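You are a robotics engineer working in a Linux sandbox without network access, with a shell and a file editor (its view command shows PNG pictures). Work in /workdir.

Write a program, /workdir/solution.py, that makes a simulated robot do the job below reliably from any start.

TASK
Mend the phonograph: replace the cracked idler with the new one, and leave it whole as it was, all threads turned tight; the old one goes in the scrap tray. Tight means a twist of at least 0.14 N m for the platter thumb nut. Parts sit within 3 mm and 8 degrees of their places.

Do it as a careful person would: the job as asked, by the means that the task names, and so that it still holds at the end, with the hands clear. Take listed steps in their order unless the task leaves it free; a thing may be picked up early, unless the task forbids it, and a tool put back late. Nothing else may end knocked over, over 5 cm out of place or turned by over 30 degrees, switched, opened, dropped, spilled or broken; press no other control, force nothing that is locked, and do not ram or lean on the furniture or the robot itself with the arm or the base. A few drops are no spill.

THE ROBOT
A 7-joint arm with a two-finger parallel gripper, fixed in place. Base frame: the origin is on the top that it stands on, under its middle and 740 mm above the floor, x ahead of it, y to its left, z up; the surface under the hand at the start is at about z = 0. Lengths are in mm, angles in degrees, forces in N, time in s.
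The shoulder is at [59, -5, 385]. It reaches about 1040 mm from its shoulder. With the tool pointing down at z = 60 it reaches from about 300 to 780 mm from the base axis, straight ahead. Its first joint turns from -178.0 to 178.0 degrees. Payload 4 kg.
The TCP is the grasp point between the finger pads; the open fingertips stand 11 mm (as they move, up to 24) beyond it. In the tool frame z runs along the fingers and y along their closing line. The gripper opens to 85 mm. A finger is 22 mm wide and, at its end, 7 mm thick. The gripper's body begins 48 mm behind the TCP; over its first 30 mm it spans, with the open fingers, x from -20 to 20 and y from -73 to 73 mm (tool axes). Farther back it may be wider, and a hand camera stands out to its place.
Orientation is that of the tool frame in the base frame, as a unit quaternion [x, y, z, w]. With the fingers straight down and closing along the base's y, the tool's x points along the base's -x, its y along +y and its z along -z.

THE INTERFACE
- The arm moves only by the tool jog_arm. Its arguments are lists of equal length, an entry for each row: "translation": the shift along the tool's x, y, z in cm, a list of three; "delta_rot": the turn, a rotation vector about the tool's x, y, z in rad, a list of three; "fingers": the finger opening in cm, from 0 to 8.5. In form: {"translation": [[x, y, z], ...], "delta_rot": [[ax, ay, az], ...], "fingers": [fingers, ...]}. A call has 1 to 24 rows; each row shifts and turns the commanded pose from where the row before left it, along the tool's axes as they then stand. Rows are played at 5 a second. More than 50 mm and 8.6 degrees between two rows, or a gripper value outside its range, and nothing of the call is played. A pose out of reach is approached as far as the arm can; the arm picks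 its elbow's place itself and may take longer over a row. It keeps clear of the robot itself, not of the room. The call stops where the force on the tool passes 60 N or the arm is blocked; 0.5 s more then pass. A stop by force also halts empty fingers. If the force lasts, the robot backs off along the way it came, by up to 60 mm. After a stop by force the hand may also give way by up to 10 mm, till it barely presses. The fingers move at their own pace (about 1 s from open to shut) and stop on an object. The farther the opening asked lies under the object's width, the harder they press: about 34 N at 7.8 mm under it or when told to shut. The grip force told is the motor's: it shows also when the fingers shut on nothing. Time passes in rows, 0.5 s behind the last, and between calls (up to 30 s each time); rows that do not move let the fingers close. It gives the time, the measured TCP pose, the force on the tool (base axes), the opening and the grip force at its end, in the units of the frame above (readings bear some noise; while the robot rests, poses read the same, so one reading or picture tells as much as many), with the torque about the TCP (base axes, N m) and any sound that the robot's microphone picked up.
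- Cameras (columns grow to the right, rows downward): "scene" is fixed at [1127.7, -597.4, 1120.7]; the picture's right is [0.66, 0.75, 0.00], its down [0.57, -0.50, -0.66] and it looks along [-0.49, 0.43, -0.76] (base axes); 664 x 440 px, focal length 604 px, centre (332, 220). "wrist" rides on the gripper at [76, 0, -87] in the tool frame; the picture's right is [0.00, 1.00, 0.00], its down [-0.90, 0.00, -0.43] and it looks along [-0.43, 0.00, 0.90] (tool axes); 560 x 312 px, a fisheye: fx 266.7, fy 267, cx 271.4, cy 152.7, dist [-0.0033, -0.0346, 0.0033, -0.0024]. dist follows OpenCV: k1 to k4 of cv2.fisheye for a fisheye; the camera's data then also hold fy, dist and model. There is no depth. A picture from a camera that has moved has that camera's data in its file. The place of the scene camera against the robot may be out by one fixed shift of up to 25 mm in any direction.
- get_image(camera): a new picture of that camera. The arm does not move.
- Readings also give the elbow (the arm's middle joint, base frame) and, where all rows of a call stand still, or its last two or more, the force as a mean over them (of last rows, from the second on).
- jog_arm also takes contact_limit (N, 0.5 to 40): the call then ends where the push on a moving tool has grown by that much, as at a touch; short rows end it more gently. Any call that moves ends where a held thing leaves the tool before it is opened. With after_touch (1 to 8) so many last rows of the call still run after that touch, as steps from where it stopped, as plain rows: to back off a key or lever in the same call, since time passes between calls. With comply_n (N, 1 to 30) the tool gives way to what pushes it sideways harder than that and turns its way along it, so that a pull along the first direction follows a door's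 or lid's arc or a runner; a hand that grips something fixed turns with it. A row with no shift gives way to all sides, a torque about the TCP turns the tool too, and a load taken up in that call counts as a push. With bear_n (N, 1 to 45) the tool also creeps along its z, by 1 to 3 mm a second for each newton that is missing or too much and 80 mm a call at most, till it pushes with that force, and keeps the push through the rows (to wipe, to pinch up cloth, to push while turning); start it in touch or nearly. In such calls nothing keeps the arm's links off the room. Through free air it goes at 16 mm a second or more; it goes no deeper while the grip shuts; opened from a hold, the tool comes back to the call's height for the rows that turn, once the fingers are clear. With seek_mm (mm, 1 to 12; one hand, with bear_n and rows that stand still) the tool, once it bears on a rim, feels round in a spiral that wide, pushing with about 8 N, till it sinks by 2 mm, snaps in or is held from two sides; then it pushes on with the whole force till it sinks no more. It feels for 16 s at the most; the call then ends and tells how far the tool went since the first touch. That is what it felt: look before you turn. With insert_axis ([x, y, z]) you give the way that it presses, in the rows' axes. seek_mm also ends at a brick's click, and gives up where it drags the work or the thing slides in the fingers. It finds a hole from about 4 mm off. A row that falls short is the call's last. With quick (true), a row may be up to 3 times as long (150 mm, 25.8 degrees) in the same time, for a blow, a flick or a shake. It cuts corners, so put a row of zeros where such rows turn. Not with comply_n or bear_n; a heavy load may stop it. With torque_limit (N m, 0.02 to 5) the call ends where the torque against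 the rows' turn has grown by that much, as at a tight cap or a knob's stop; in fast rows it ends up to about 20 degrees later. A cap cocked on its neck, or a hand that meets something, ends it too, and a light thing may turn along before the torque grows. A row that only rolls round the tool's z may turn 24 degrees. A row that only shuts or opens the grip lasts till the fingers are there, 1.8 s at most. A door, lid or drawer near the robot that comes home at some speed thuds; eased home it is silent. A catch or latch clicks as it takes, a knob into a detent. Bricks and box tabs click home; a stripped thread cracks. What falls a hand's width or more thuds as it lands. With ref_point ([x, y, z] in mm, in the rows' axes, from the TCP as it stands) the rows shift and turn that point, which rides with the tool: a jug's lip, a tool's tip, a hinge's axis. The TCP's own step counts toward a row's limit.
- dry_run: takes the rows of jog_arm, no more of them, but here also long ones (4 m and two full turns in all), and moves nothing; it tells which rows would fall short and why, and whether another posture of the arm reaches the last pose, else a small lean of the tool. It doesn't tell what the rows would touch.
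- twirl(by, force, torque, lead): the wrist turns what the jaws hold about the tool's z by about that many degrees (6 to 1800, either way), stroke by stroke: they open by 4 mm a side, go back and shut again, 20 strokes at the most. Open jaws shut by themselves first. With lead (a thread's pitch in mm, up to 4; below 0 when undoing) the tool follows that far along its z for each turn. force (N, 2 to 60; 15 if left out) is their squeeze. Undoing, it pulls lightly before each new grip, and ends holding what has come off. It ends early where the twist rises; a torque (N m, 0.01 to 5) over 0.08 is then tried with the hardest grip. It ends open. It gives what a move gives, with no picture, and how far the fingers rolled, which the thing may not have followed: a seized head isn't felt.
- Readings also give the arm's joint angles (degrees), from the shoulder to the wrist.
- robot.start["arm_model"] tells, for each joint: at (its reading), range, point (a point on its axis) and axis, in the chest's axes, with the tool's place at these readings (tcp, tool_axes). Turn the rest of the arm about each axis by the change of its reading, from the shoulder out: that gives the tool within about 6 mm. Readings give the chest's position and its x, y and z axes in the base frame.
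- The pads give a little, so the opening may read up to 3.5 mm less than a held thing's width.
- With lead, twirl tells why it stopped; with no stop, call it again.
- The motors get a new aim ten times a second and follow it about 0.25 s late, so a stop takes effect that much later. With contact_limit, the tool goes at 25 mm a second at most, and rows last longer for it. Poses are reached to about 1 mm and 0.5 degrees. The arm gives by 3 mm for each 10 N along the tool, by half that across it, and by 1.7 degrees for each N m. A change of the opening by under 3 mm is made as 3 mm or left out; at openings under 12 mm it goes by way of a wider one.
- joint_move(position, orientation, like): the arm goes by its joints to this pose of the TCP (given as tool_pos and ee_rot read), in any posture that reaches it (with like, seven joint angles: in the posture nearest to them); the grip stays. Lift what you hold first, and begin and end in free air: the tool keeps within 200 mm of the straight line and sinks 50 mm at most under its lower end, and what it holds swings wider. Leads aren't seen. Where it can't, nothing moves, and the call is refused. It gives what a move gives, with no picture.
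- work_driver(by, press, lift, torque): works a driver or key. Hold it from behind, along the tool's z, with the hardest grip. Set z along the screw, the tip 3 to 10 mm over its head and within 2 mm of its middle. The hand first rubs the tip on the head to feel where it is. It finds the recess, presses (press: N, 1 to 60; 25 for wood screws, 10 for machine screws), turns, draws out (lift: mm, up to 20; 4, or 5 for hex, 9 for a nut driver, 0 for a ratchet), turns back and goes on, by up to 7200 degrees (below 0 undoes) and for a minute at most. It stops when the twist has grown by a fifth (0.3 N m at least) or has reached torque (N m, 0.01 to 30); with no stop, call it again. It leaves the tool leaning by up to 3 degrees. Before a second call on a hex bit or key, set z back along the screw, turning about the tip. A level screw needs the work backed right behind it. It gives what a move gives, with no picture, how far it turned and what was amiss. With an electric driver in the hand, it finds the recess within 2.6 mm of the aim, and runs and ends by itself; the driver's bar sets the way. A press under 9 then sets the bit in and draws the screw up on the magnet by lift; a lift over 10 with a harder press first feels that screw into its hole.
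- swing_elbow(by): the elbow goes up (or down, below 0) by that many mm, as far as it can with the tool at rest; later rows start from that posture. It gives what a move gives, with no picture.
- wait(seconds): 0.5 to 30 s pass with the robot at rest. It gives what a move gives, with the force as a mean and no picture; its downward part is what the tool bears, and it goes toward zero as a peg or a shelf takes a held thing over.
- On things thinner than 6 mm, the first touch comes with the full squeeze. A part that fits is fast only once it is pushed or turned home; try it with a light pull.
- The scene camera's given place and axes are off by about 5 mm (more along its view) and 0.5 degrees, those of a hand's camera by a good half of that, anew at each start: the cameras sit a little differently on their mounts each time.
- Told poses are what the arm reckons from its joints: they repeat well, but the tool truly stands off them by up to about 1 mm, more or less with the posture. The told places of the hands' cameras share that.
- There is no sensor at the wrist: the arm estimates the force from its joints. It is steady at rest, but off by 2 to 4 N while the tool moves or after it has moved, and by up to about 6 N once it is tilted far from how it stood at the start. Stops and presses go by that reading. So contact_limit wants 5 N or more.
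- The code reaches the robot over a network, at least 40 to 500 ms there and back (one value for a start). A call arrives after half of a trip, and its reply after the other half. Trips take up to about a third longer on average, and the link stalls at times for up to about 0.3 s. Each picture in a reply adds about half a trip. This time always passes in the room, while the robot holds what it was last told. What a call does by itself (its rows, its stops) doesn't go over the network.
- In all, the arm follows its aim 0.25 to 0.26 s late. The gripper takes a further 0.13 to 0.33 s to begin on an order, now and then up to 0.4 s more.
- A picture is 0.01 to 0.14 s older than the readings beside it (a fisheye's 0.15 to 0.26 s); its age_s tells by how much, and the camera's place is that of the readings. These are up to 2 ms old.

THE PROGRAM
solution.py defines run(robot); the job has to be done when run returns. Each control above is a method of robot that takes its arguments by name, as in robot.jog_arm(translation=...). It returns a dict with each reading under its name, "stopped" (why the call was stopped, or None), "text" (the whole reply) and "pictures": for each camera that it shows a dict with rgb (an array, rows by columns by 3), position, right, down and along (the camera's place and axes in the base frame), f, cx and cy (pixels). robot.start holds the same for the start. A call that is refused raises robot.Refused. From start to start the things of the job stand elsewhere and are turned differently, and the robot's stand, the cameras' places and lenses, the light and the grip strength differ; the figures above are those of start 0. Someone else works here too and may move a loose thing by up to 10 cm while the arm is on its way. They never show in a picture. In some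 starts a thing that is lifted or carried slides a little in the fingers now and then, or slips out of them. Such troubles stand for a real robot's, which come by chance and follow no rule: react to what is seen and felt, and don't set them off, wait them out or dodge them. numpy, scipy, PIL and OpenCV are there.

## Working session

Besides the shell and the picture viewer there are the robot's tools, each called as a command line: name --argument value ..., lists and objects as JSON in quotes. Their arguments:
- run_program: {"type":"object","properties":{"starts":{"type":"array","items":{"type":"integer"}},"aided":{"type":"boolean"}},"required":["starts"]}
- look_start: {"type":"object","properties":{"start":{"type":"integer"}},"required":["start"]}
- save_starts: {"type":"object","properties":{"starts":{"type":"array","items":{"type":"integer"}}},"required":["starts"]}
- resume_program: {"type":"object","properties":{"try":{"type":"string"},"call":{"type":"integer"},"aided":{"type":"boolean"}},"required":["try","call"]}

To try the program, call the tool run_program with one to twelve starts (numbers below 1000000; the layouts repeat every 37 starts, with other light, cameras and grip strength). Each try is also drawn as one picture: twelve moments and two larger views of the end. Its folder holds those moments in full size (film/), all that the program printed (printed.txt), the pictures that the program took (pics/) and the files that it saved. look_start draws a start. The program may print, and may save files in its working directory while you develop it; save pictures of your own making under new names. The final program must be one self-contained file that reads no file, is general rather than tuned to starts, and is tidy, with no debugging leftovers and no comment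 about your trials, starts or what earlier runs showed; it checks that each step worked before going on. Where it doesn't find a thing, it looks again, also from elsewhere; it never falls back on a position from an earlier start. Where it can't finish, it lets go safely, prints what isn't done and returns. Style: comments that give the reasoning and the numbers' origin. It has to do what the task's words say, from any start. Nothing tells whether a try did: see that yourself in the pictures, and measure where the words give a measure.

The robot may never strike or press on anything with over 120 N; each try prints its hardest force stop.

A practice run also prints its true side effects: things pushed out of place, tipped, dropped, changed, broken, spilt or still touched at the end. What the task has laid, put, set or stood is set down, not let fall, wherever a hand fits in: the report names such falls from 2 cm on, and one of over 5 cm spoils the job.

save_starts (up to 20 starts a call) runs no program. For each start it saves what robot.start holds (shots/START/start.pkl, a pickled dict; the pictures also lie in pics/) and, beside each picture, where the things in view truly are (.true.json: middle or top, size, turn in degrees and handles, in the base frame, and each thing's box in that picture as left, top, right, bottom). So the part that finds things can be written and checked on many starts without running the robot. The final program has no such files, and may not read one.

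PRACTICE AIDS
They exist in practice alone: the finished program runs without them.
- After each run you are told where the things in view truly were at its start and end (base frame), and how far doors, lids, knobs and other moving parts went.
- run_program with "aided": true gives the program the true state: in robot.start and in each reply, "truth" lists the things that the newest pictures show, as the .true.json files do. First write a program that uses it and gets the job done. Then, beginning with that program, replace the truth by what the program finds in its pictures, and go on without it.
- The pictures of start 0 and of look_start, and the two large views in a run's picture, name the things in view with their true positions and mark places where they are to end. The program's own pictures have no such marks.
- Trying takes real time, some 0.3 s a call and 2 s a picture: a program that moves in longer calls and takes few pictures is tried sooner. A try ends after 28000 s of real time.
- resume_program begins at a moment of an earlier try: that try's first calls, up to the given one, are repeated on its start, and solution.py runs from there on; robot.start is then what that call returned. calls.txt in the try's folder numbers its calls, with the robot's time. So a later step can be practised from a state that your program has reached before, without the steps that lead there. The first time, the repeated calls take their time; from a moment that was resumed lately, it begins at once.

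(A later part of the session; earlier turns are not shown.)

View /workdir/runs/061_start134/film.png

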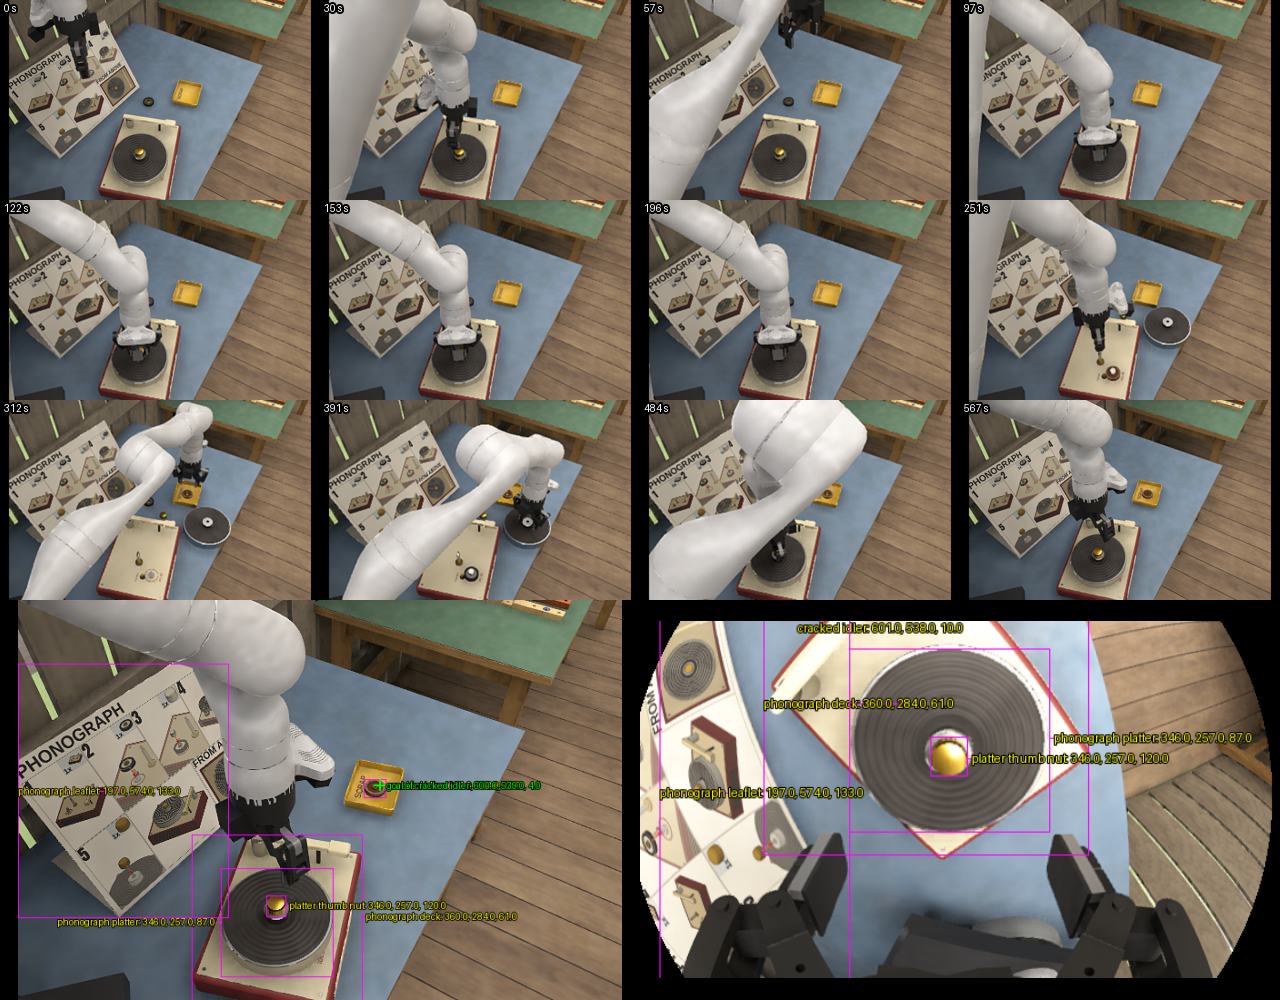

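```bash
cd /workdir && cp solution.py final_061.py && cp -r src src_061 && cat runs/061_start*/printed.txt | sort | uniq -c; cat chk.sh; sed -n 420,760p solution.py
```

```text
     12 The phonograph is mended.
#!/bin/bash
# chk.sh NNN : twist and felt tops of a dev batch
for d in runs/$1_start*; do echo -n "${d##*_start}: twist $(grep -h 'twist held' $d/log.txt | awk '{printf "%s ", $4}') tops $(grep -h ' top \[' $d/log.txt | sed 's/.*top \[[^,]*, [^,]*, \([^]]*\)\].*/\1/' | tr '\n' ' ') $(grep -c 'heard: snap' $d/log.txt) snap; "; echo; done


# ----------------------------------------------------------------- the things
# Each spot_* function scores a level view for its thing: about 1 where the thing
# stands alone, under 0.5 elsewhere.  The radii are those of the things, with a gap
# where a slanting view shows their sides.

def off_table(rgb):
    return ramp(warmth(rgb), -0.28, -0.16)


def brass(rgb):
    return ramp(warmth(rgb), 0.15, 0.4)


def yellow(rgb):
    return ramp(yellowness(rgb), 0.17, 0.25) * ramp(warmth(rgb), 0.1, 0.2)


def brown(rgb):
    return ramp(redness(rgb), 0.06, 0.16) * (1 - yellow(rgb))


def spot_deck(rgb, step):
    """The platter's mat, an evenly dark disc on the cream plate, with the deck's red
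    case round it; the robot's dark foot has no red near."""
    light = lightness(rgb)
    mat = ring_mean(light, 45, 72, step)
    spread = np.sqrt(np.maximum(ring_mean(light ** 2, 45, 72, step) - mat ** 2, 0))
    red = ring_mean(ramp(redness(rgb), 0.3, 0.5), 90, 190, step)
    return ((ring_mean(light, 86, 100, step) - mat - 1.5 * spread) / 0.7
            + 0.5 * ramp(np.nan_to_num(red), 0, 0.02) - 0.25)


def spot_platter(rgb, step):
    return ring_mean(off_table(rgb), 40, 83, step) - ring_mean(off_table(rgb), 88, 108, step)


def spot_nut(rgb, step):
    return ring_mean(brass(rgb), 0, 11, step) - 1.5 * ring_mean(brass(rgb), 24, 32, step)


def spot_collar(rgb, step):
    """The brass ring at the spindle's foot; the spindle hides a quarter of it."""
    return 1.2 * ring_mean(brass(rgb), 6, 10, step) - 1.5 * ring_mean(brass(rgb), 15, 20, step)


def spot_cap(rgb, step):
    return (ring_mean(off_table(rgb) - brass(rgb), 0, 6, step)
            - 1.5 * ring_mean(off_table(rgb), 15, 22, step))


def spot_new_idler(rgb, step):
    """Black and steel but for its bush, with a tyre darker than the table round it."""
    island = (ring_mean(off_table(rgb) - brass(rgb), 9, 19, step)
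              - ring_mean(off_table(rgb), 32, 40, step))
    tyre = ring_mean(lightness(rgb), 30, 38, step) - ring_mean(lightness(rgb), 17, 23, step)
    return 0.65 * island + 0.35 * ramp(tyre, 0.1, 0.35)


def spot_old_idler(rgb, step):
    return ring_mean(brown(rgb), 10, 17, step) - ring_mean(brown(rgb), 28, 36, step)


def spot_tray(rgb, step):
    """A yellow 120 x 100 rectangle at any turn, whose floor may glare nearly white.  Cells
    out of sight or behind the cracked idler count for nothing, so the edges that do show
    fix its place."""
    tray = np.maximum(yellow(rgb), glare(rgb))
    votes = np.nan_to_num(tray - (1 - tray) * (1 - brown(rgb))).astype(np.float32)
    cells = grid((0, 0), 80, step, 0)[..., :2]
    shapes = [ramp(abs(cells @ unit(yaw)), 62, 58) * ramp(abs(cells @ unit(yaw + 90)), 52, 48)
              for yaw in range(0, 180, 10)]
    covered = np.max([cv2.filter2D(votes, -1, s / s.sum()) for s in shapes], axis=0)
    return 1.1 * covered - 2 * ring_mean(np.nan_to_num(tray), 90, 105, step)


def sheen(rgb):
    """Sets bare steel off from the table whether it mirrors the sky or the hand."""
    return warmth(rgb) + 0.5 * lightness(rgb)


@dataclass(frozen=True)
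class Thing:
    """Sizes in mm, measured in pictures and by touch.  Heights count from its foot."""
    name: str
    radius: float
    height: float
    spot: object
    level: float           # the height at which `spot` looks
    rims: tuple = ()
    mark: Mark = None
    width: float = 0.0     # where the fingers take it
    tips: float = 2.3      # how high the fingertips then stay


MAT = Rim(79.5, 32, darkness, (0, 120))
DECK = Thing("deck", 175, 130, spot_deck, 95, (Rim(MAT.radius, 95, darkness, MAT.arc),))
COLLAR = Thing("collar", 11.5, 5, spot_collar, 5, (Rim(11.5, 5, goldness, (0, 130)),))
TRAY = Thing("scrap tray", 80, 22, spot_tray, 17)
PLATTER = Thing("platter", 85, 48, spot_platter, 32, (MAT,), width=38, tips=34.5)
NUT = Thing("thumb nut", 14, 17, spot_nut, 14,
            (Rim(12.7, 14.8, warmth, (100, 180)), Rim(13.3, 0.5, warmth, (0, 80))),
            Mark(goldness, 13, 9, 16.5, 0.27), width=28)
CAP = Thing("cap", 8, 11, spot_cap, 10, (Rim(8, 10.3, sheen),),
            Mark(blueness, 10.3, 5, 11, 0.03, plain=3), width=16)
# The idlers' rims and marks lie between face and tyre; their bushes stand 2.5 mm higher.
NEW_IDLER = Thing("new idler", 22, 12, spot_new_idler, 9, (Rim(16.3, 9.4, lightness),),
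                  Mark(lightness, 10, 12, 19, 0.25), width=44)
OLD_IDLER = Thing("cracked idler", 22, 12, spot_old_idler, 9, (Rim(16, 10, warmth),),
                  Mark(warmth, 9, 12, 19, 0.2), width=44)

TRAY_FLOOR = 4.0
# The height of each part's foot in the whole phonograph.
SEAT = {DECK: 0.0, COLLAR: 58.0, PLATTER: 63.0, NUT: 111.0,
        OLD_IDLER: 63.0, NEW_IDLER: 63.0, CAP: 75.0}
ON_STUD = (OLD_IDLER, NEW_IDLER, CAP)
# How much higher it stands when it is set on top of its pin.
ON_TOP = {PLATTER: 55.5, NUT: 11.0, OLD_IDLER: 19.5, NEW_IDLER: 19.5, CAP: 8.0}


def spot(view, thing, near, within, allowed=None):
    """The best score for a thing within that distance of `near`, and its foot there."""
    step = float(np.clip(min(thing.radius / 12, within / 60), 1.5, 4))
    points = grid(near, within + thing.radius + 25, step, near[2] + thing.level)
    score = np.nan_to_num(thing.spot(view.colours(points), step))
    score *= np.linalg.norm(points[..., :2] - near[:2], axis=-1) <= within
    if allowed:
        score *= allowed(points)
    score = ndimage.gaussian_filter(np.maximum(score, 0), 0.7)
    best = np.unravel_index(score.argmax(), score.shape)
    return score[best], at(points[best], near[2])


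def mat_colour(views, spindle):
    """The mat is grey, so it tells the camera's colour cast and the light's strength."""
    points = grid(spindle, 70, 4, SEAT[PLATTER] + MAT.height)
    radius = np.linalg.norm(points[..., :2] - spindle[:2], axis=-1)
    ring = (radius > 45) & (radius < 70)
    return np.nanmedian([view.colours(points)[ring] for view in views], axis=(0, 1))


def fallen_platter(views, near, mat_light):
    """The foot and axis of the platter however it lies, or None: a circle is fitted to
    the lines of sight that graze the mat, which is the largest patch of dark grey."""
    points, eyes, rays = grid(near, 260, 2, 70), [np.zeros((0, 3))], [np.zeros((0, 3))]
    for view in views:
        rgb = cv2.GaussianBlur(view.colours(points), (3, 3), 0)
        grey = (abs(warmth(rgb)) < 0.17) & (abs(redness(rgb)) < 0.12)
        dark = lightness(rgb) < mat_light + 0.4
        patches, count = ndimage.label(ndimage.binary_opening(grey & dark, np.ones((7, 7))))
        if count:
            mat = patches == 1 + np.bincount(patches.ravel())[1:].argmax()
            outline = cv2.convexHull(cv2.findNonZero(np.uint8(mat)))
            hull = cv2.fillConvexPoly(np.uint8(mat), outline, 1)
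            in_sight = ndimage.minimum_filter(np.isfinite(rgb[..., 0]), 13, mode="constant")
            rays.append(points[mat & in_sight & ~ndimage.binary_erosion(hull)] - view.position)
            eyes.append(np.tile(view.position, (len(rays[-1]), 1)))
    eyes, rays = np.concatenate(eyes), np.concatenate(rays)
    if len(rays) < 200:
        return None
    middle, axis = np.median(eyes + rays, axis=0), UP
    for scale in (20, 5, 1.5):
        middle, axis, spokes = fit_circle(eyes, rays, MAT.radius, middle, axis, scale)
    # Most of the outline has to fit, and two thirds of the circle have to be seen.
    fitting = spokes[abs(np.linalg.norm(spokes, axis=1) - MAT.radius) < 3]
    sectors = np.unique(np.degrees(np.arctan2(fitting[:, 1], fitting[:, 0])) // 15)
    if len(fitting) < 0.6 * len(rays) or len(sectors) < 16 or not 20 < middle[2] < 180:
        return None
    return middle - MAT.height * axis, axis


def idler_on_edge(views, room, near, mat_light):
    """The foot of the new idler if it stands on its tyre or leans steeply, or None.  It is
    then a patch blacker than the mat that scores 0.27 at least, as does the platter's hub."""
    def black(rgb):
        return ramp(mat_light - lightness(rgb), 0.2, 0.6) * (redness(rgb) < 0.2)

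    points = grid(near, 350, 2.5, 20)
    patch = overlay(views, black, points, room.hides)
    score = np.nan_to_num(ring_mean(patch, 0, 23, 2.5) - 2 * ring_mean(patch, 30, 40, 2.5))
    by_hub = room.highest(room.heights(), 25) == PLATTER.height
    score *= room.sample(room.top & (room.leeway > 10) & ~by_hub, points)
    return at(points.reshape(-1, 3)[score.argmax()], 0) if score.max() > 0.2 else None


def idler_pose(views, part, foot):
    """The foot and axis of an idler seen near `foot`, from its rim in several views."""
    rim, axis = part.rims[0], UP
    for window in (7, 4, 2.5, 2):
        eyes, rays, middle = [], [], foot + rim.height * axis
        for view in views:
            normals, offsets = rim.edges(view, foot, window, axis)
            edge = middle + normals * (rim.radius + offsets)[:, None]
            rays.extend(edge[np.isfinite(offsets)] - view.position)
            eyes.extend([view.position] * (len(rays) - len(eyes)))
        if len(rays) < 60:
            break
        middle, axis, _ = fit_circle(np.array(eyes), np.array(rays), rim.radius,
                                     middle, axis, window / 4)
        foot = middle - rim.height * axis
    return foot, axis


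def bush_height(view, foot):
    """How far the new idler's bush stands over its face, by the parallax of its dark bore."""
    face = fit_rims(view, NEW_IDLER.rims, foot)[0] + NEW_IDLER.rims[0].height * UP
    points = grid(face, 4, 0.25, face[2])
    dark = darkness(view.colours(points))
    bore = points[dark > (dark.max() + np.percentile(dark, 30)) / 2].mean(0)
    slant = (face - view.position)[:2] / (view.position - face)[2]
    return (bore - face)[:2] @ slant / (slant @ slant)


def upside_down(views, part, foot):
    """Turned over, the idler stands on its bush: its face is 2 mm higher, and no bush stands
    2.5 mm over that.  Either is measured to 1 mm only, so both count.  The nut and the cap
    show their 5 mm holes, 0.65 darker at least; their tops vary by 0.1."""
    if part is NEW_IDLER:
        raised = idler_pose(views, part, foot)[0][2] - foot[2]
        return raised - np.mean([bush_height(view, foot) for view in views]) > 0.5
    points = grid(foot, 12, 0.5, foot[2] + part.height)
    light = overlay(views, lightness, points)
    depth = np.nan_to_num(ring_mean(light, 4.5, 6, 0.5) - ring_mean(light, 0, 2, 0.5))
    middle = np.linalg.norm(points[..., :2] - foot[:2], axis=-1) < part.radius / 4
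    return depth[middle].max() > 0.35


def calibrate(views, spindle):
    """Fit the hand camera's mount to the mat's edge as seen from several heights and
    sides.  Returns the mount, the spindle's place and the share of the edge that fits."""
    level = SEAT[PLATTER] + MAT.height
    # How far off the mount may be (mm, rad), the place (free) and the mat's radius.
    spread = np.r_[4, 4, 8, 0.008, 0.008, 0.008, 1e3, 1e3, 0.5]
    start = values = np.r_[np.zeros(6), spindle[:2], MAT.radius]
    for window in (14, 5, 2.5):
        foot, rays, looked = at(values[6:8], SEAT[PLATTER]), [], 0
        for view in views:
            view.set_mount(values[:6])
            normals, offsets = MAT.edges(view, foot, window)
            edge = at(foot, level) + normals * (MAT.radius + offsets)[:, None]
            rays.append((edge[np.isfinite(offsets)] - view.position) @ view.axes.T)
            looked += len(offsets)

        def misfit(x):
            gaps = []
            for view, own in zip(views, rays):
                view.set_mount(x[:6])
                ways = own @ view.axes
                edge = view.position + ways * (level - view.position[2]) / ways[:, 2:]
                gaps.append(np.linalg.norm(edge[:, :2] - x[6:8], axis=1) - x[8])
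            return np.concatenate([(x - start) / spread, *gaps])

        # Unbounded, a camera let down onto the mat would fit any edge.
        fit = optimize.least_squares(misfit, values, bounds=start + np.outer([-4, 4], spread),
                                     loss="soft_l1", f_scale=0.3, x_scale=np.minimum(spread, 4))
        values = fit.x
    return values[:6], values[6:8], np.sum(np.abs(fit.fun[9:]) < 1) / max(looked, 1)


class Room:
    """A height map of the table: bare top, low things, the deck, and all the rest,
    which counts as tall: the leaflet, the robot's stand, and what lies off the table."""

    STEP, LOW, PLATE, TALL = 5.0, 22.0, 58.0, 300.0
    # The deck as boxes in mm from the spindle, x towards the tonearm (middle, half sizes,
    # top): its case, the motor's shaft with the idler's stud, the spindle, the tonearm.
    BOXES = (((30, 0), (138, 106), PLATE), ((-40, -35), (12, 20), 83),
             ((0, 0), (6, 6), 119), ((130, 0), (12, 86), 122))

    def __init__(self, views, places, scene):
        self.places = places
        self.points = grid((400, 0), 900, self.STEP, 0)
        # One clear sight of the top is enough: in other views something may hide it.
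        bare = np.any([cv2.blur((warmth(v.colours(self.points)) < -0.22) * 1.0, (3, 3)) > 0.6
                       for v in views], axis=0)
        # The top also shows under the plate of the robot's stand, which hangs 60 mm over it.
        stand = (self.points[..., 0] <= 115) & (abs(self.points[..., 1] - 40) <= 177)
        bare &= ~stand

        def misfit(yaw):
            """The deck is turned the way that leaves bare top round it and none within it."""
            outside = self.beyond(self.BOXES[0], yaw)
            return 2 * bare[outside < 0].mean() - bare[(outside > 15) & (outside < 40)].mean()

        self.yaw = min(range(0, 360, 2), key=misfit)
        outside = self.beyond(self.BOXES[0], self.yaw)
        # Seen from aside, the deck hides up to 45 mm of the top round it.
        rest = ~bare & (outside > 45)
        if TRAY in places:
            rest &= self.distance(places[TRAY]) > TRAY.radius + 5
        # No loose part but the tray is 65 mm (13 cells) across.
        tall = ndimage.minimum_filter(rest, 13, mode="nearest")
        tall = ndimage.binary_dilation(tall, np.ones((3, 3)), 10, rest)
        self.deck = np.max([b[2] * (self.beyond(b, self.yaw) < 0) for b in self.BOXES], axis=0)
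        self.fixed = np.select([self.deck > 0, tall, ~bare], [self.deck, self.TALL, self.LOW], 0.0)
        # Where things are looked for: the top round the deck, but for the robot's dark foot.
        self.top = ((outside > 0) & ~ndimage.minimum_filter(tall, 5)
                    & (self.distance(np.zeros(2)) > 250))
        self.leeway = self.clearance(tall)
        # No wall stands on the side from which the scene camera overlooks the table.
        sights = (self.points + s * (scene.position - self.points) for s in np.linspace(0, 1, 50))
        behind = np.any([self.sample(self.leeway > 20, p) for p in sights], axis=0)
        self.open_air = tall & ~behind & ~stand

    def beyond(self, box, yaw):
        """How far each cell lies outside one of the deck's boxes."""
        offsets = (self.points[..., :2] - self.places[DECK][:2]) @ np.c_[unit(yaw), unit(yaw + 90)]
        return np.max(np.abs(offsets - box[0]) - box[1], axis=-1)

    def distance(self, place):
        return np.linalg.norm(self.points[..., :2] - place[:2], axis=-1)

    def clearance(self, blocked):
        """How far each cell lies from the nearest blocked one."""
        return ndimage.distance_transform_edt(~blocked) * self.STEP

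    def sample(self, values, points):
        cells = np.rint((points[..., :2] - self.points[0, 0, :2]) / self.STEP).astype(int)
        cells = np.clip(cells, 0, len(values) - 1)
        return values[cells[..., 0], cells[..., 1]]

    def on_table(self, points):
        return self.sample(self.top, points)

    def hides(self, eye, points):
        """Whether the deck's case or its tonearm stands in a line of sight."""
        hidden = np.zeros(points.shape[:-1], bool)
        for z in (self.PLATE - 1, 105, 120):
            share = (z - points[..., 2:]) / (eye[2] - points[..., 2:])
            passing = points + (eye - points) * share
            hidden |= (points[..., 2] < z) & (self.sample(self.deck, passing) >= z)
        return hidden

    def heights(self, without=None):
        """The map with the loose things at their present places, one of them left out."""
        heights = self.fixed.copy()
        if without in self.places:
            own = self.distance(self.places[without]) < without.radius + 12
            heights[own & (heights <= self.LOW)] = 0
        for thing, foot in self.places.items():
```

run_program --starts '[102,104,105,106,108,109,110,111,112,113,114,115]'

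```text
start 102: the program ran to its end; ended at 661 s after 306 calls; force stops 0; side effects: none; picture: runs/062_start102/film.png
truly, at the start (base frame, mm): phonograph deck middle [461.0, 25.0, 61.0], turned -24.0 degrees; new idler middle [725.0, -132.0, 6.0], turned 14.0 degrees; phonograph platter middle [434.0, 37.0, 87.0], turned -24.0 degrees; platter thumb nut middle [434.0, 37.0, 120.0], turned -24.0 degrees; scrap tray top [767.0, -13.0, 4.0], turned -9.0 degrees
truly, at the end (base frame, mm): phonograph deck middle [461.0, 24.0, 61.0], turned -24.0 degrees; phonograph platter middle [433.0, 37.0, 87.0], turned -22.0 degrees; platter thumb nut middle [434.0, 37.0, 120.0], turned 39.0 degrees; cracked idler middle [766.0, -11.0, 10.0], turned 114.0 degrees; scrap tray top [768.0, -13.0, 4.0], turned -9.0 degrees; phonograph leaflet middle [634.0, 345.0, 133.0], turned 3.0 degrees; scrap tray middle [768.0, -13.0, 11.0], turned -9.0 degrees
The phonograph is mended.

start 104: the program ran to its end; ended at 548 s after 299 calls; force stops 0; side effects: none; picture: runs/062_start104/film.png
truly, at the start (base frame, mm): phonograph deck middle [444.0, -73.0, 61.0], turned -21.0 degrees; new idler middle [662.0, -253.0, 6.0], turned 177.0 degrees; phonograph platter middle [416.0, -62.0, 87.0], turned -21.0 degrees; platter thumb nut middle [416.0, -62.0, 120.0], turned -21.0 degrees; scrap tray top [736.0, -72.0, 4.0], turned 33.0 degrees; phonograph leaflet middle [547.0, 254.0, 133.0], turned 0.0 degrees; scrap tray middle [736.0, -72.0, 11.0], turned 33.0 degrees
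truly, at the end (base frame, mm): phonograph deck middle [444.0, -73.0, 61.0], turned -21.0 degrees; phonograph platter middle [417.0, -62.0, 87.0], turned -22.0 degrees; platter thumb nut middle [416.0, -62.0, 120.0], turned 46.0 degrees; cracked idler middle [734.0, -71.0, 10.0], turned 94.0 degrees; scrap tray top [736.0, -72.0, 4.0], turned 33.0 degrees; phonograph leaflet middle [547.0, 254.0, 133.0], turned 0.0 degrees; scrap tray middle [736.0, -72.0, 11.0], turned 33.0 degrees
The phonograph is mended.

start 105: the program ran to its end; ended at 599 s after 297 calls; force stops 0; side effects: none; picture: runs/062_start105/film.png
truly, at the start (base frame, mm): phonograph deck middle [407.0, 62.0, 61.0], turned -5.0 degrees; new idler middle [396.0, -97.0, 6.0], turned -106.0 degrees; phonograph platter middle [377.0, 65.0, 87.0], turned -5.0 degrees; platter thumb nut middle [377.0, 65.0, 120.0], turned -5.0 degrees; scrap tray top [663.0, -44.0, 4.0], turned 106.0 degrees
truly, at the end (base frame, mm): phonograph deck middle [407.0, 63.0, 61.0], turned -5.0 degrees; phonograph platter middle [376.0, 65.0, 87.0], turned -5.0 degrees; platter thumb nut middle [377.0, 65.0, 120.0], turned 65.0 degrees; cracked idler middle [662.0, -44.0, 10.0], turned 141.0 degrees; scrap tray top [663.0, -44.0, 4.0], turned 106.0 degrees; phonograph leaflet middle [503.0, 346.0, 133.0], turned 4.0 degrees; scrap tray middle [663.0, -44.0, 11.0], turned 106.0 degrees
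The phonograph is mended.

start 106: the program ran to its end; ended at 668 s after 351 calls; force stops 0; side effects: none; picture: runs/062_start106/film.png
truly, at the start (base frame, mm): phonograph deck middle [284.0, 315.0, 61.0], turned 64.0 degrees; new idler middle [480.0, 546.0, 6.0], turned -58.0 degrees; phonograph platter middle [271.0, 288.0, 87.0], turned 64.0 degrees; platter thumb nut middle [271.0, 288.0, 120.0], turned 64.0 degrees; scrap tray top [613.0, 605.0, 4.0], turned 164.0 degrees; phonograph leaflet middle [125.0, 613.0, 133.0], turned 41.0 degrees
truly, at the end (base frame, mm): phonograph deck middle [284.0, 315.0, 61.0], turned 64.0 degrees; phonograph platter middle [270.0, 288.0, 87.0], turned 64.0 degrees; platter thumb nut middle [271.0, 288.0, 120.0], turned 138.0 degrees; cracked idler middle [615.0, 604.0, 10.0], turned -168.0 degrees; scrap tray top [613.0, 605.0, 4.0], turned 164.0 degrees; phonograph leaflet middle [125.0, 613.0, 133.0], turned 41.0 degrees
Trouble: the fingers missed the cap
The phonograph is mended.

start 108: the program ran to its end; ended at 568 s after 300 calls; force stops 0; side effects: none; picture: runs/062_start108/film.png
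truly, at the start (base frame, mm): phonograph deck middle [260.0, -337.0, 61.0], turned -82.0 degrees; new idler middle [369.0, -644.0, 6.0], turned 40.0 degrees; phonograph platter middle [256.0, -307.0, 87.0], turned -82.0 degrees; platter thumb nut middle [256.0, -307.0, 120.0], turned -82.0 degrees; scrap tray top [480.0, -530.0, 4.0], turned -118.0 degrees; phonograph leaflet middle [659.0, -269.0, 133.0], turned -45.0 degrees
truly, at the end (base frame, mm): phonograph deck middle [260.0, -337.0, 61.0], turned -82.0 degrees; phonograph platter middle [257.0, -307.0, 87.0], turned -80.0 degrees; platter thumb nut middle [256.0, -307.0, 120.0], turned -5.0 degrees; cracked idler middle [481.0, -531.0, 10.0], turned 64.0 degrees; scrap tray top [480.0, -531.0, 4.0], turned -118.0 degrees; scrap tray middle [480.0, -531.0, 11.0], turned -118.0 degrees; phonograph leaflet middle [659.0, -269.0, 133.0], turned -45.0 degrees
The phonograph is mended.

start 109: the program ran to its end; ended at 574 s after 313 calls; force stops 0; side effects: none; picture: runs/062_start109/film.png
truly, at the start (base frame, mm): phonograph deck middle [460.0, 35.0, 61.0], turned -7.0 degrees; new idler middle [862.0, -75.0, 6.0], turned 157.0 degrees; phonograph platter middle [431.0, 39.0, 87.0], turned -7.0 degrees; platter thumb nut middle [431.0, 39.0, 120.0], turned -7.0 degrees; scrap tray top [732.0, 13.0, 4.0], turned 98.0 degrees; phonograph leaflet middle [608.0, 318.0, 133.0], turned -3.0 degrees
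truly, at the end (base frame, mm): phonograph deck middle [460.0, 36.0, 61.0], turned -7.0 degrees; phonograph platter middle [431.0, 39.0, 87.0], turned -7.0 degrees; platter thumb nut middle [431.0, 39.0, 120.0], turned 62.0 degrees; cracked idler middle [733.0, 12.0, 10.0], turned 101.0 degrees; scrap tray top [733.0, 13.0, 4.0], turned 98.0 degrees; phonograph leaflet middle [608.0, 318.0, 133.0], turned -3.0 degrees; scrap tray middle [733.0, 13.0, 11.0], turned 98.0 degrees
The phonograph is mended.

start 110: the program ran to its end; ended at 559 s after 299 calls; force stops 0; side effects: none; picture: runs/062_start110/film.png
truly, at the start (base frame, mm): phonograph deck middle [383.0, -69.0, 61.0], turned 14.0 degrees; new idler middle [463.0, -252.0, 6.0], turned 132.0 degrees; phonograph platter middle [354.0, -76.0, 87.0], turned 14.0 degrees; platter thumb nut middle [354.0, -76.0, 120.0], turned 14.0 degrees; scrap tray top [660.0, -145.0, 4.0], turned 37.0 degrees
truly, at the end (base frame, mm): phonograph deck middle [383.0, -69.0, 61.0], turned 13.0 degrees; phonograph platter middle [354.0, -76.0, 87.0], turned 13.0 degrees; platter thumb nut middle [354.0, -76.0, 120.0], turned 88.0 degrees; cracked idler middle [658.0, -145.0, 10.0], turned 102.0 degrees; scrap tray top [660.0, -145.0, 4.0], turned 37.0 degrees; phonograph leaflet middle [415.0, 231.0, 133.0], turned -11.0 degrees; scrap tray middle [660.0, -145.0, 11.0], turned 37.0 degrees
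The phonograph is mended.

start 111: the program ran to its end; ended at 603 s after 298 calls; force stops 0; side effects: none; picture: runs/062_start111/film.png
truly, at the start (base frame, mm): phonograph deck middle [387.0, -48.0, 61.0], turned -4.0 degrees; new idler middle [731.0, -88.0, 6.0], turned 80.0 degrees; phonograph platter middle [357.0, -46.0, 87.0], turned -4.0 degrees; platter thumb nut middle [357.0, -46.0, 120.0], turned -4.0 degrees; scrap tray top [742.0, 46.0, 4.0], turned 76.0 degrees
truly, at the end (base frame, mm): phonograph deck middle [387.0, -48.0, 61.0], turned -4.0 degrees; phonograph platter middle [357.0, -45.0, 87.0], turned -4.0 degrees; platter thumb nut middle [357.0, -46.0, 120.0], turned 69.0 degrees; cracked idler middle [742.0, 46.0, 10.0], turned 119.0 degrees; scrap tray top [743.0, 46.0, 4.0], turned 76.0 degrees
The phonograph is mended.

start 112: the program ran to its end; ended at 955 s after 446 calls; force stops 0; side effects: none; picture: runs/062_start112/film.png
truly, at the start (base frame, mm): phonograph deck middle [449.0, 194.0, 61.0], turned 96.0 degrees; new idler middle [618.0, 330.0, 6.0], turned -86.0 degrees; phonograph platter middle [452.0, 164.0, 87.0], turned 96.0 degrees; platter thumb nut middle [452.0, 164.0, 120.0], turned 96.0 degrees; scrap tray top [565.0, 570.0, 4.0], turned 39.0 degrees
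truly, at the end (base frame, mm): phonograph deck middle [447.0, 192.0, 61.0], turned 95.0 degrees; phonograph platter middle [450.0, 163.0, 87.0], turned 95.0 degrees; platter thumb nut middle [450.0, 162.0, 120.0], turned -169.0 degrees; cracked idler middle [563.0, 571.0, 10.0], turned 148.0 degrees; scrap tray top [565.0, 570.0, 4.0], turned 39.0 degrees; phonograph leaflet middle [257.0, 460.0, 133.0], turned 45.0 degrees
Trouble: a move fell short: stopped in row 6: the held thing left the tool; the commanded pose is now the measured one
The phonograph is mended.

start 113: the program ran to its end; ended at 623 s after 314 calls; force stops 0; side effects: none; picture: runs/062_start113/film.png
truly, at the start (base frame, mm): phonograph deck middle [417.0, -46.0, 61.0], turned -32.0 degrees; new idler middle [818.0, -90.0, 6.0], turned -136.0 degrees; phonograph platter middle [392.0, -30.0, 87.0], turned -32.0 degrees; platter thumb nut middle [392.0, -30.0, 120.0], turned -32.0 degrees; scrap tray top [690.0, -127.0, 4.0], turned 170.0 degrees; scrap tray middle [690.0, -127.0, 11.0], turned 170.0 degrees
truly, at the end (base frame, mm): phonograph deck middle [417.0, -46.0, 61.0], turned -32.0 degrees; phonograph platter middle [392.0, -30.0, 87.0], turned -32.0 degrees; platter thumb nut middle [392.0, -30.0, 120.0], turned 44.0 degrees; cracked idler middle [690.0, -128.0, 10.0], turned 134.0 degrees; scrap tray top [691.0, -127.0, 4.0], turned 170.0 degrees; scrap tray middle [691.0, -127.0, 11.0], turned 170.0 degrees; phonograph leaflet middle [628.0, 317.0, 133.0], turned -2.0 degrees
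The phonograph is mended.

start 114: the program ran to its end; ended at 583 s after 309 calls; force stops 0; side effects: none; picture: runs/062_start114/film.png
truly, at the start (base frame, mm): phonograph deck middle [414.0, 13.0, 61.0], turned -8.0 degrees; new idler middle [866.0, -114.0, 6.0], turned -118.0 degrees; phonograph platter middle [385.0, 17.0, 87.0], turned -8.0 degrees; platter thumb nut middle [385.0, 17.0, 120.0], turned -8.0 degrees; scrap tray top [676.0, -195.0, 4.0], turned -29.0 degrees; phonograph leaflet middle [483.0, 257.0, 133.0], turned -2.0 degrees
truly, at the end (base frame, mm): phonograph deck middle [414.0, 13.0, 61.0], turned -8.0 degrees; phonograph platter middle [384.0, 17.0, 87.0], turned -8.0 degrees; platter thumb nut middle [385.0, 17.0, 120.0], turned 58.0 degrees; cracked idler middle [677.0, -196.0, 10.0], turned -172.0 degrees; scrap tray top [676.0, -195.0, 4.0], turned -29.0 degrees; phonograph leaflet middle [483.0, 257.0, 133.0], turned -2.0 degrees; scrap tray middle [676.0, -195.0, 11.0], turned -29.0 degrees
The phonograph is mended.

start 115: the program ran to its end; ended at 582 s after 298 calls; force stops 0; side effects: none; picture: runs/062_start115/film.png
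truly, at the start (base frame, mm): phonograph deck middle [386.0, 30.0, 61.0], turned 3.0 degrees; new idler middle [665.0, -37.0, 6.0], turned -138.0 degrees; phonograph platter middle [356.0, 28.0, 87.0], turned 3.0 degrees; platter thumb nut middle [356.0, 28.0, 120.0], turned 3.0 degrees; scrap tray top [706.0, 96.0, 4.0], turned 25.0 degrees
truly, at the end (base frame, mm): phonograph deck middle [386.0, 30.0, 61.0], turned 3.0 degrees; phonograph platter middle [356.0, 29.0, 87.0], turned 2.0 degrees; platter thumb nut middle [356.0, 28.0, 120.0], turned 78.0 degrees; cracked idler middle [706.0, 97.0, 10.0], turned 79.0 degrees; scrap tray top [707.0, 96.0, 4.0], turned 25.0 degrees; phonograph leaflet middle [384.0, 320.0, 133.0], turned 0.0 degrees; scrap tray middle [707.0, 96.0, 11.0], turned 25.0 degrees
The phonograph is mended.
```

```bash
cd /workdir && sed -n 760,1130p solution.py
```

```text
        for thing, foot in self.places.items():
            if thing not in (without, DECK):
                distance = self.distance(foot)
                # The platter is lower round its hub, the tray within its walls.
                tops = np.select([(thing is PLATTER) & (distance > PLATTER.width / 2 + 3),
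                                  (thing is TRAY) & (distance < 48)],
                                 [MAT.height, TRAY_FLOOR], thing.height)
                heights = np.maximum(heights, (foot[2] + tops) * (distance < thing.radius))
        return heights

    def highest(self, heights, radius):
        """For each cell, the highest thing on the table within that distance."""
        cells = 2 * int(radius / self.STEP + 0.5) + 1
        return cv2.dilate(np.where(heights < self.TALL, heights, 0),
                          cv2.getStructuringElement(cv2.MORPH_ELLIPSE, (cells, cells)))


# ------------------------------------------------------- looking and handling

HOVER = 55.0    # from this far back the camera sees a part clear of the fingers
HALF_FINGER = 11.0
PITCHES = (0, 4, -4, 8, -8, 12, -12, 16, -16, 20, 25, 30, 35, 40, 45)
# The hand as balls (x, y, z in the tool frame; radius): links, camera, wrist.
HAND = ((0, 55, -35, 20), (0, -55, -35, 20), (75, 0, -85, 55), (0, 0, -150, 55))
SWEEP = 140.0   # all of these stay within this radius of the tool's axis
# The pitches between which a part is tipped over.  The cap topples from 59 degrees on,
# the nut from 70, the idler from 77.
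SWINGS = {CAP: (45, -23), NUT: (55, -33), NEW_IDLER: (55, -33)}


def by_score(hit):
    return hit[0]


def tilt(axis, heading):
    """The pitch at which the fingers lie along an axis, seen across that heading."""
    return -float(np.degrees(np.arctan2(axis[:2] @ unit(heading), axis[2])))


@dataclass
class Hold:
    """How a part sits in the fingers: it stands upright when the tool has this pitch."""
    part: Thing
    pitch: float
    offset: np.ndarray          # the part's foot in the tool frame
    seen: np.ndarray = None     # the same as the camera saw it when the fingers had shut

    @classmethod
    def plan(cls, part, pitch):
        """A leaning finger's lower corner keeps the height of a straight one's end, and
        the tool's axis crosses the part's 4 mm over its top: the pads then cover most."""
        lean = np.radians(abs(pitch))
        crossing = part.height + 4
        from_tips = (crossing - part.tips - HALF_FINGER * np.sin(lean)) / np.cos(lean)
        return cls(part, pitch, np.array([0, 0, tip_reach(part.width) - from_tips])
                   - crossing * tool_frame(0, pitch)[2])

    def tcp(self, foot, heading):
        return foot - tool_frame(heading, self.pitch) @ self.offset


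@dataclass
class Loss:
    """Where a thing was last, and what has been tried since."""
    place: np.ndarray
    searches: int = 0
    stances: list = field(default_factory=list)     # those that missed it
    vacant: list = field(default_factory=list)      # places where it only seemed to be


class Handler:
    """Finds things, picks them up, carries them and sets them down."""

    def __init__(self, robot):
        self.robot = robot
        self.arm = Arm(robot)
        eye = View(robot.start["pictures"]["wrist"])
        self.eye_place = (eye.told_position - self.arm.pos) @ self.arm.frame
        self.eye_axes = eye.told_axes @ self.arm.frame
        self.scene = View(robot.start["pictures"]["scene"])
        self.mount, self.gains, self.mat_light = np.zeros(6), np.ones(3), None
        self.places = {}        # where each thing's foot was last seen or set
        self.losses = {}        # for things that are no longer there
        self.room = None
        self.stations = []      # points from which the hand camera sees the whole table
        self.kept_free = None   # where the platter is to go
        self.stances = {}       # the heading and pitch for each part on its pin
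        self.hold = None
        self.spindle = self.stud = None
        self.troubled = False   # whether anything has gone wrong so far

    def seat(self, part):
        return at(self.stud if part in ON_STUD else self.spindle, SEAT[part])

    def seated(self, part):
        return part in self.places and self.places[part][2] > Room.LOW

    def in_tray(self, foot):
        """An idler's middle lies within 45 mm of the tray's if it is inside, else 72 mm off."""
        return TRAY in self.places and np.linalg.norm((foot - self.places[TRAY])[:2]) < 45

    def lose(self, thing):
        if thing in self.places:
            self.losses[thing] = Loss(self.places.pop(thing))

    # ---- looking

    def look(self):
        """A picture of the hand camera.  The hand's pose is taken from the camera's,
        which is read after the arm has settled."""
        picture = self.robot.get_image(camera="wrist")["pictures"]["wrist"]
        view = View(picture, self.mount, self.gains)
        frame = view.told_axes.T @ self.eye_axes
        view.hand = (view.told_position - frame @ self.eye_place, frame, self.arm.width)
        return view

    def look_round(self, point, rolls=(-144, -72, 0, 72, 144)):
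        """Pictures at several rolls of the hand: each shows a band along the closing line."""
        arm, views = self.arm, []
        if arm.wrist_roll() * rolls[0] < 0:
            rolls = rolls[::-1]
        for roll in rolls:
            arm.move(point, arm.outward(point) + roll, rest=2)
            views.append(self.look())
            if roll == 0:
                arm.raise_elbow()
        return views

    def station(self, place, z=380.0):
        """A point over a place, or as near as the arm gets at that height, which clears
        the 265 mm leaflet."""
        arm = self.arm
        reach = np.clip(np.linalg.norm((place - arm.shoulder)[:2]), 340, 600)
        return at(arm.shoulder[:2] + reach * unit(arm.outward(place)), z)

    def best(self, views, thing, near=None, within=1000):
        """Where a thing scores best in these views, or None."""
        near = at(self.arm.shoulder, 0) if near is None else near
        on_table = self.room and thing is not DECK and near[2] < 10
        allowed = self.room.on_table if on_table else None
        score, foot = max((spot(v, thing, near, within, allowed) for v in views), key=by_score)
        return foot if score > 0.62 else None

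    def find_mark(self, views, part, near, within):
        """The best score for a small part's mark on all that it can rest on, and its foot."""
        room, step = self.room, max(1.5, part.radius / 8)
        heights = room.heights(part)
        free = np.all([room.distance(foot) > (thing.width + part.radius) / 2
                       for thing, foot in self.places.items() if thing not in (part, TRAY)], axis=0)
        if part in self.losses:
            # A part that falls from a hand's height, or is moved, mostly stays within 100 mm.
            distance = room.distance(self.losses[part].place)
            free = free * np.interp(distance, [100, 350], [1.35, 0.55])
            for place in self.losses[part].vacant:
                free[room.distance(place) < 10] *= 0.3
        if part is NUT and TRAY in self.places:
            # The tray's inner corners look a little like the nut.
            free = free * np.where(room.distance(self.places[TRAY]) < TRAY.radius + 5, 0.4, 1)
        # Table or tray; mat or plate, whose edge it may overhang; round its own seat, where
        # the bare pin looks a little like the cap.
        off_pin = room.distance(self.seat(part))
        grounds = [(0, free * room.top * (heights <= room.LOW)),
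                   *((z, free * ndimage.binary_dilation(heights == z, iterations=2))
                     for z in (MAT.height, room.PLATE, SEAT[PLATTER] + MAT.height)),
                   (SEAT[part], (off_pin < 24) * np.where((part is CAP) & (off_pin < 8), 0.3, 1))]
        hits = [(0, near)]
        for z, ground in grounds:
            feet = grid(near, within, step, z)
            weights = room.sample(ground, feet)
            if weights.any():
                scores = part.mark.scores(views, feet, step, room.hides) * weights
                hits.append((scores.max(), feet.reshape(-1, 3)[scores.argmax()]))
        return max(hits, key=by_score)

    def find(self, views, thing, near, within):
        """A thing's likeliest score, foot and axis.  A score of 1 is the least to go by,
        and 2 leaves no doubt."""
        if thing is PLATTER:
            pose = fallen_platter(views, near, self.mat_light)
            if pose and pose[0][2] > 8:
                return 2, *pose
        elif thing.mark:
            score, foot = self.find_mark(views, thing, near, within)
            if score > 1:
                # The fit's lean scatters by up to 15 degrees on an idler that lies flat.
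                pose = (foot, UP) if thing in (NUT, CAP) else idler_pose(views, thing, foot)
                return score, *(pose if 0.4 < pose[1][2] < np.cos(np.radians(15)) else (foot, UP))
            # On its side it shows by its colour alone, which counts only near where it fell.
            if thing in self.losses:
                near, within = self.losses[thing].place, min(within, 170)
        foot = self.best(views, thing, at(near, 0), within)
        if foot is None and thing is NEW_IDLER:
            foot = idler_on_edge(views, self.room, near, self.mat_light)
        return (0 if foot is None else 1 if thing.mark else 2), foot, UP

    def search(self, thing):
        """Look for a thing round its last place, then from the stations.  A part that may
        have fallen is fetched into the open, so that it ends on the table in any case."""
        arm, room = self.arm, self.room
        fell = thing in self.losses
        self.lose(thing)
        points, hits = list(self.stations), []
        if thing in self.losses:
            # From 230 mm up the cap is still 14 pixels wide.  Each new search looks from
            # another side and lower down, where other things glare or hide it.
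            loss = self.losses[thing]
            again, loss.searches = loss.searches > 0, loss.searches + 1
            wanted = loss.place[:2] + 70 * again * unit(135 * loss.searches)
            reach = room.distance(arm.shoulder)
            free = (room.leeway > SWEEP) & (reach > 340) & (reach < 700)
            nearest = room.points[free][room.distance(wanted)[free].argmin()]
            points.insert(0, at(nearest, 180 if again else 230))
        self.rise(max(200 - arm.aim[2], 0))
        self.spread(OPEN)
        self.untwist()
        for point in points:
            self.travel(point, arm.outward(point) + arm.wrist_roll())
            hits.append(self.find(self.look_round(point), thing, point, 1.6 * point[2]))
            if hits[-1][0] > 1.9:
                break
        score, foot, axis = max(hits, key=by_score)
        if score < 1 and thing is CAP:
            # Back on its stud, it does not show against the new idler's bright face.
            foot = self.seat(CAP)
        elif score < 1:
            raise Trouble(f"the {thing.name} is not to be seen")
        # The cracked idler may stay in the tray, unless it leans on the wall and can be had.
        scrapped = (thing is OLD_IDLER and self.in_tray(foot)
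                    and (axis[2] == 1 or len(self.losses[thing].stances) > 1))
        # A part that someone has only moved stands as it stood.
        moved = not fell and score > 1 and foot[2] == 0 and axis[2] == 1
        if scrapped or moved or not (thing.mark or foot[2] > 0):
            self.places[thing] = foot
        else:
            self.salvage(thing, foot, axis)

    def hover(self, part, foot, heading, pitch):
        """Go where the open fingers point at a part, and look."""
        self.spread(part.width + 16)
        self.untwist()
        tcp = Hold.plan(part, pitch).tcp(foot, heading)
        self.travel(tcp - HOVER * tool_frame(heading, pitch)[:, 2], heading, pitch)
        return self.look()

    def measure(self, view, thing, near):
        """A thing's place by its rims (None: not there), and whether the view was
        straight enough and the fit good enough to work by it."""
        foot, share = fit_rims(view, thing.rims, near)
        if share < 0.8:
            # Someone may have moved it by up to 100 mm.
            found = self.best([view], thing, near, 110)
            if found is None:
                return None, False
            foot, share = fit_rims(view, thing.rims, found)
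        return foot, share > 0.55 and np.linalg.norm(foot - near) < 8

    def locate(self, part, pitch=None):
        """Hover over a part on the table and measure its place; returns the stance."""
        for _ in range(5):
            if part not in self.places:
                self.search(part)
            last = self.places[part]
            stance = self.stance(part, last, pitch)
            foot, sure = self.measure(self.hover(part, last, *stance), part, last)
            if foot is None:
                self.search(part)
                continue
            self.places[part] = foot
            if sure:
                return stance
            if np.linalg.norm(foot - last) < 5:
                # It is there, but leans or is partly hidden: fetch it into the open.
                self.salvage(part, foot, UP)
        raise Trouble(f"the {part.name} cannot be made out")

    # ---- planning

    def stance(self, part, foot, pitch=None, headings=None, axis=UP, lean_cost=60, shunned=()):
        """The heading and pitch that reach a part with the most room for the hand.  The
        pitch counts from the part's axis, which has to lean along the heading.  Costs are
        in degrees of roll: a gap of 20 mm is free, one of 0 costs as much as a lean of 7."""
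        arm, room = self.arm, self.room
        outward = arm.outward(foot)
        span = part.width / 2 + 12
        balls = np.array([(0, y, z, 10) for y in (-span, span) for z in (15, -10)] + list(HAND))
        heights = room.heights(part)
        near = (room.distance(foot) < 220) & (heights > foot[2] + part.tips + 2) & ~room.open_air
        columns = np.r_[np.c_[room.points[near][:, :2], heights[near]], [[0, 0, 0]]]
        options = []
        for heading in outward + np.arange(-135, 136, 15) if headings is None else headings:
            for lean in PITCHES if pitch is None else [pitch]:
                tool_pitch = lean + tilt(axis, heading)
                frame = tool_frame(heading, tool_pitch)
                tcp = foot - frame @ Hold.plan(part, lean).offset
                if not all(arm.reaches(tcp + up * UP, heading, tool_pitch) for up in (0, 80)):
                    continue
                centres = tcp + balls[:, :3] @ frame.T
                gaps = centres[:, None] - columns
                gaps[..., 2] = np.maximum(gaps[..., 2], 0)
                gaps = np.linalg.norm(gaps, axis=-1).min(1) - balls[:, 3]
                # The camera also has to stay off the table.
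                gaps[-2] = min(gaps[-2], centres[-2, 2] - 25)
                misses = sum(abs(wrap(heading - h)) < 40 and abs(lean - p) < 8 for h, p in shunned)
                cost = (abs(wrap(heading - outward)) + lean_cost * abs(lean) + 600 * misses
                        + 30 * abs(tilt(axis, heading + 90)) + sum(np.maximum(20 - gaps, 0) ** 2))
                options.append((cost, heading, lean))
        if not options:
            raise OutOfReach(f"the {part.name} is out of reach")
        return min(options)[1:]

    def leaning_room(self, part, feet, headings, pitch):
        """The least gap, up to 30 mm, round a hand that leans far over to take a part at
        each of these places.  The palm and the wrist then come low as well."""
        room = self.room
        heights = room.heights(part) * ~room.open_air
        gaps = np.full(headings.shape, 30.0)
        wrist = (0, 0, -self.arm.hand_length, 60)
        for x, y, z, radius in (*HAND, (0, 0, -75, 35), (0, 0, -230, 50), wrist):
            ahead, left, up = tool_frame(0, pitch) @ [x, y, z - tip_reach(part.width)]
            free = room.clearance(heights > max(part.tips + up - radius, 0))
            offsets = np.moveaxis(ahead * unit(headings) + left * unit(headings + 90), 0, -1)
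            gaps = np.minimum(gaps, room.sample(free, feet[:, :2] + offsets) - radius)
        return gaps

    def parking(self, part, near, pitches, shunned=()):
        """Bare table near a place, with room for the hand, in reach at these pitches and
        by a way that is wide enough.  Nearer than 340 mm the wrist stands straight.
        Returns its cost, in mm of detour, and the place."""
        arm, room = self.arm, self.room
        heights = room.heights(part)
        free = room.clearance(heights > 0)
        spare, walls = (room.clearance((heights > z) & ~room.open_air) - part.radius
                        for z in (0, room.TALL - 1))
        reach = room.distance(arm.shoulder)
        cost = (room.distance(near) + 5 * np.maximum(part.radius + 65 - free, 0)
                + 3 * np.maximum(SWEEP + 10 - room.leeway, 0) + 10 * np.maximum(340 - reach, 0))
        # The last resorts: a narrow gap (the map rounds corners off by 10 mm), or an overhang.
        cost += 40 * np.maximum(20 - spare, 0) + 20 * np.maximum(part.radius - free, 0)
        for place in shunned:
            cost += 1000 * (room.distance(place) < 2 * part.radius + 12)
        if part is not PLATTER and self.seated(PLATTER):
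            cost += 10 * np.maximum(PLATTER.radius + 80 - room.distance(self.kept_free), 0)
        # The platter stands firm with its middle 55 mm inside the table's edge.  The robot's
        # mast stands behind its shoulder.
        usable = ((spare > 12) & (free > min(part.radius + 12, 55))
                  & (reach > 275) & (reach < 830) & (room.points[..., 0] > 80))
        feet, cost = room.points[usable], cost[usable]
        if max(pitches) > 8:
            gaps = self.leaning_room(part, feet, arm.outward(feet), max(pitches))
            cost += 30 * np.maximum(10 - gaps, 0)
        margin = min(15, room.sample(walls, near))
        for price, foot in sorted(zip(cost, feet), key=by_score):
            poses = [(Hold.plan(part, p).tcp(foot, heading), heading, p)
                     for p in pitches for heading in [arm.outward(foot) + 135 * (p < 0)]]
            if (all(arm.reaches(tcp + up * UP, *rest) for tcp, *rest in poses for up in (0, 130))
                    and room.sample(walls, self.route(near[:2], foot[:2])).min() >= margin):
                return price, foot
        raise Trouble(f"there is no room for the {part.name}")

    def turning_place(self, part, near):
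        """The place and heading with the most room to tip a part over, and the least gap
        round the hand there.  It swings across the line of reach: along it, the wrist
        would pass through straight."""
        arm, room = self.arm, self.room
        reach = room.distance(arm.shoulder)
        free = room.clearance(room.heights(part) > 0)
        usable = (reach > 340) & (reach < 700) & (free > part.radius + 25)
        feet = room.points[usable]
        headings = arm.outward(feet) + np.c_[[-120, -105, -90, -75, 75, 90, 105, 120]]
        gaps = np.minimum(*(self.leaning_room(part, feet, headings, p) for p in SWINGS[part]))
        # The part moves by up to 30 mm as it topples.
```

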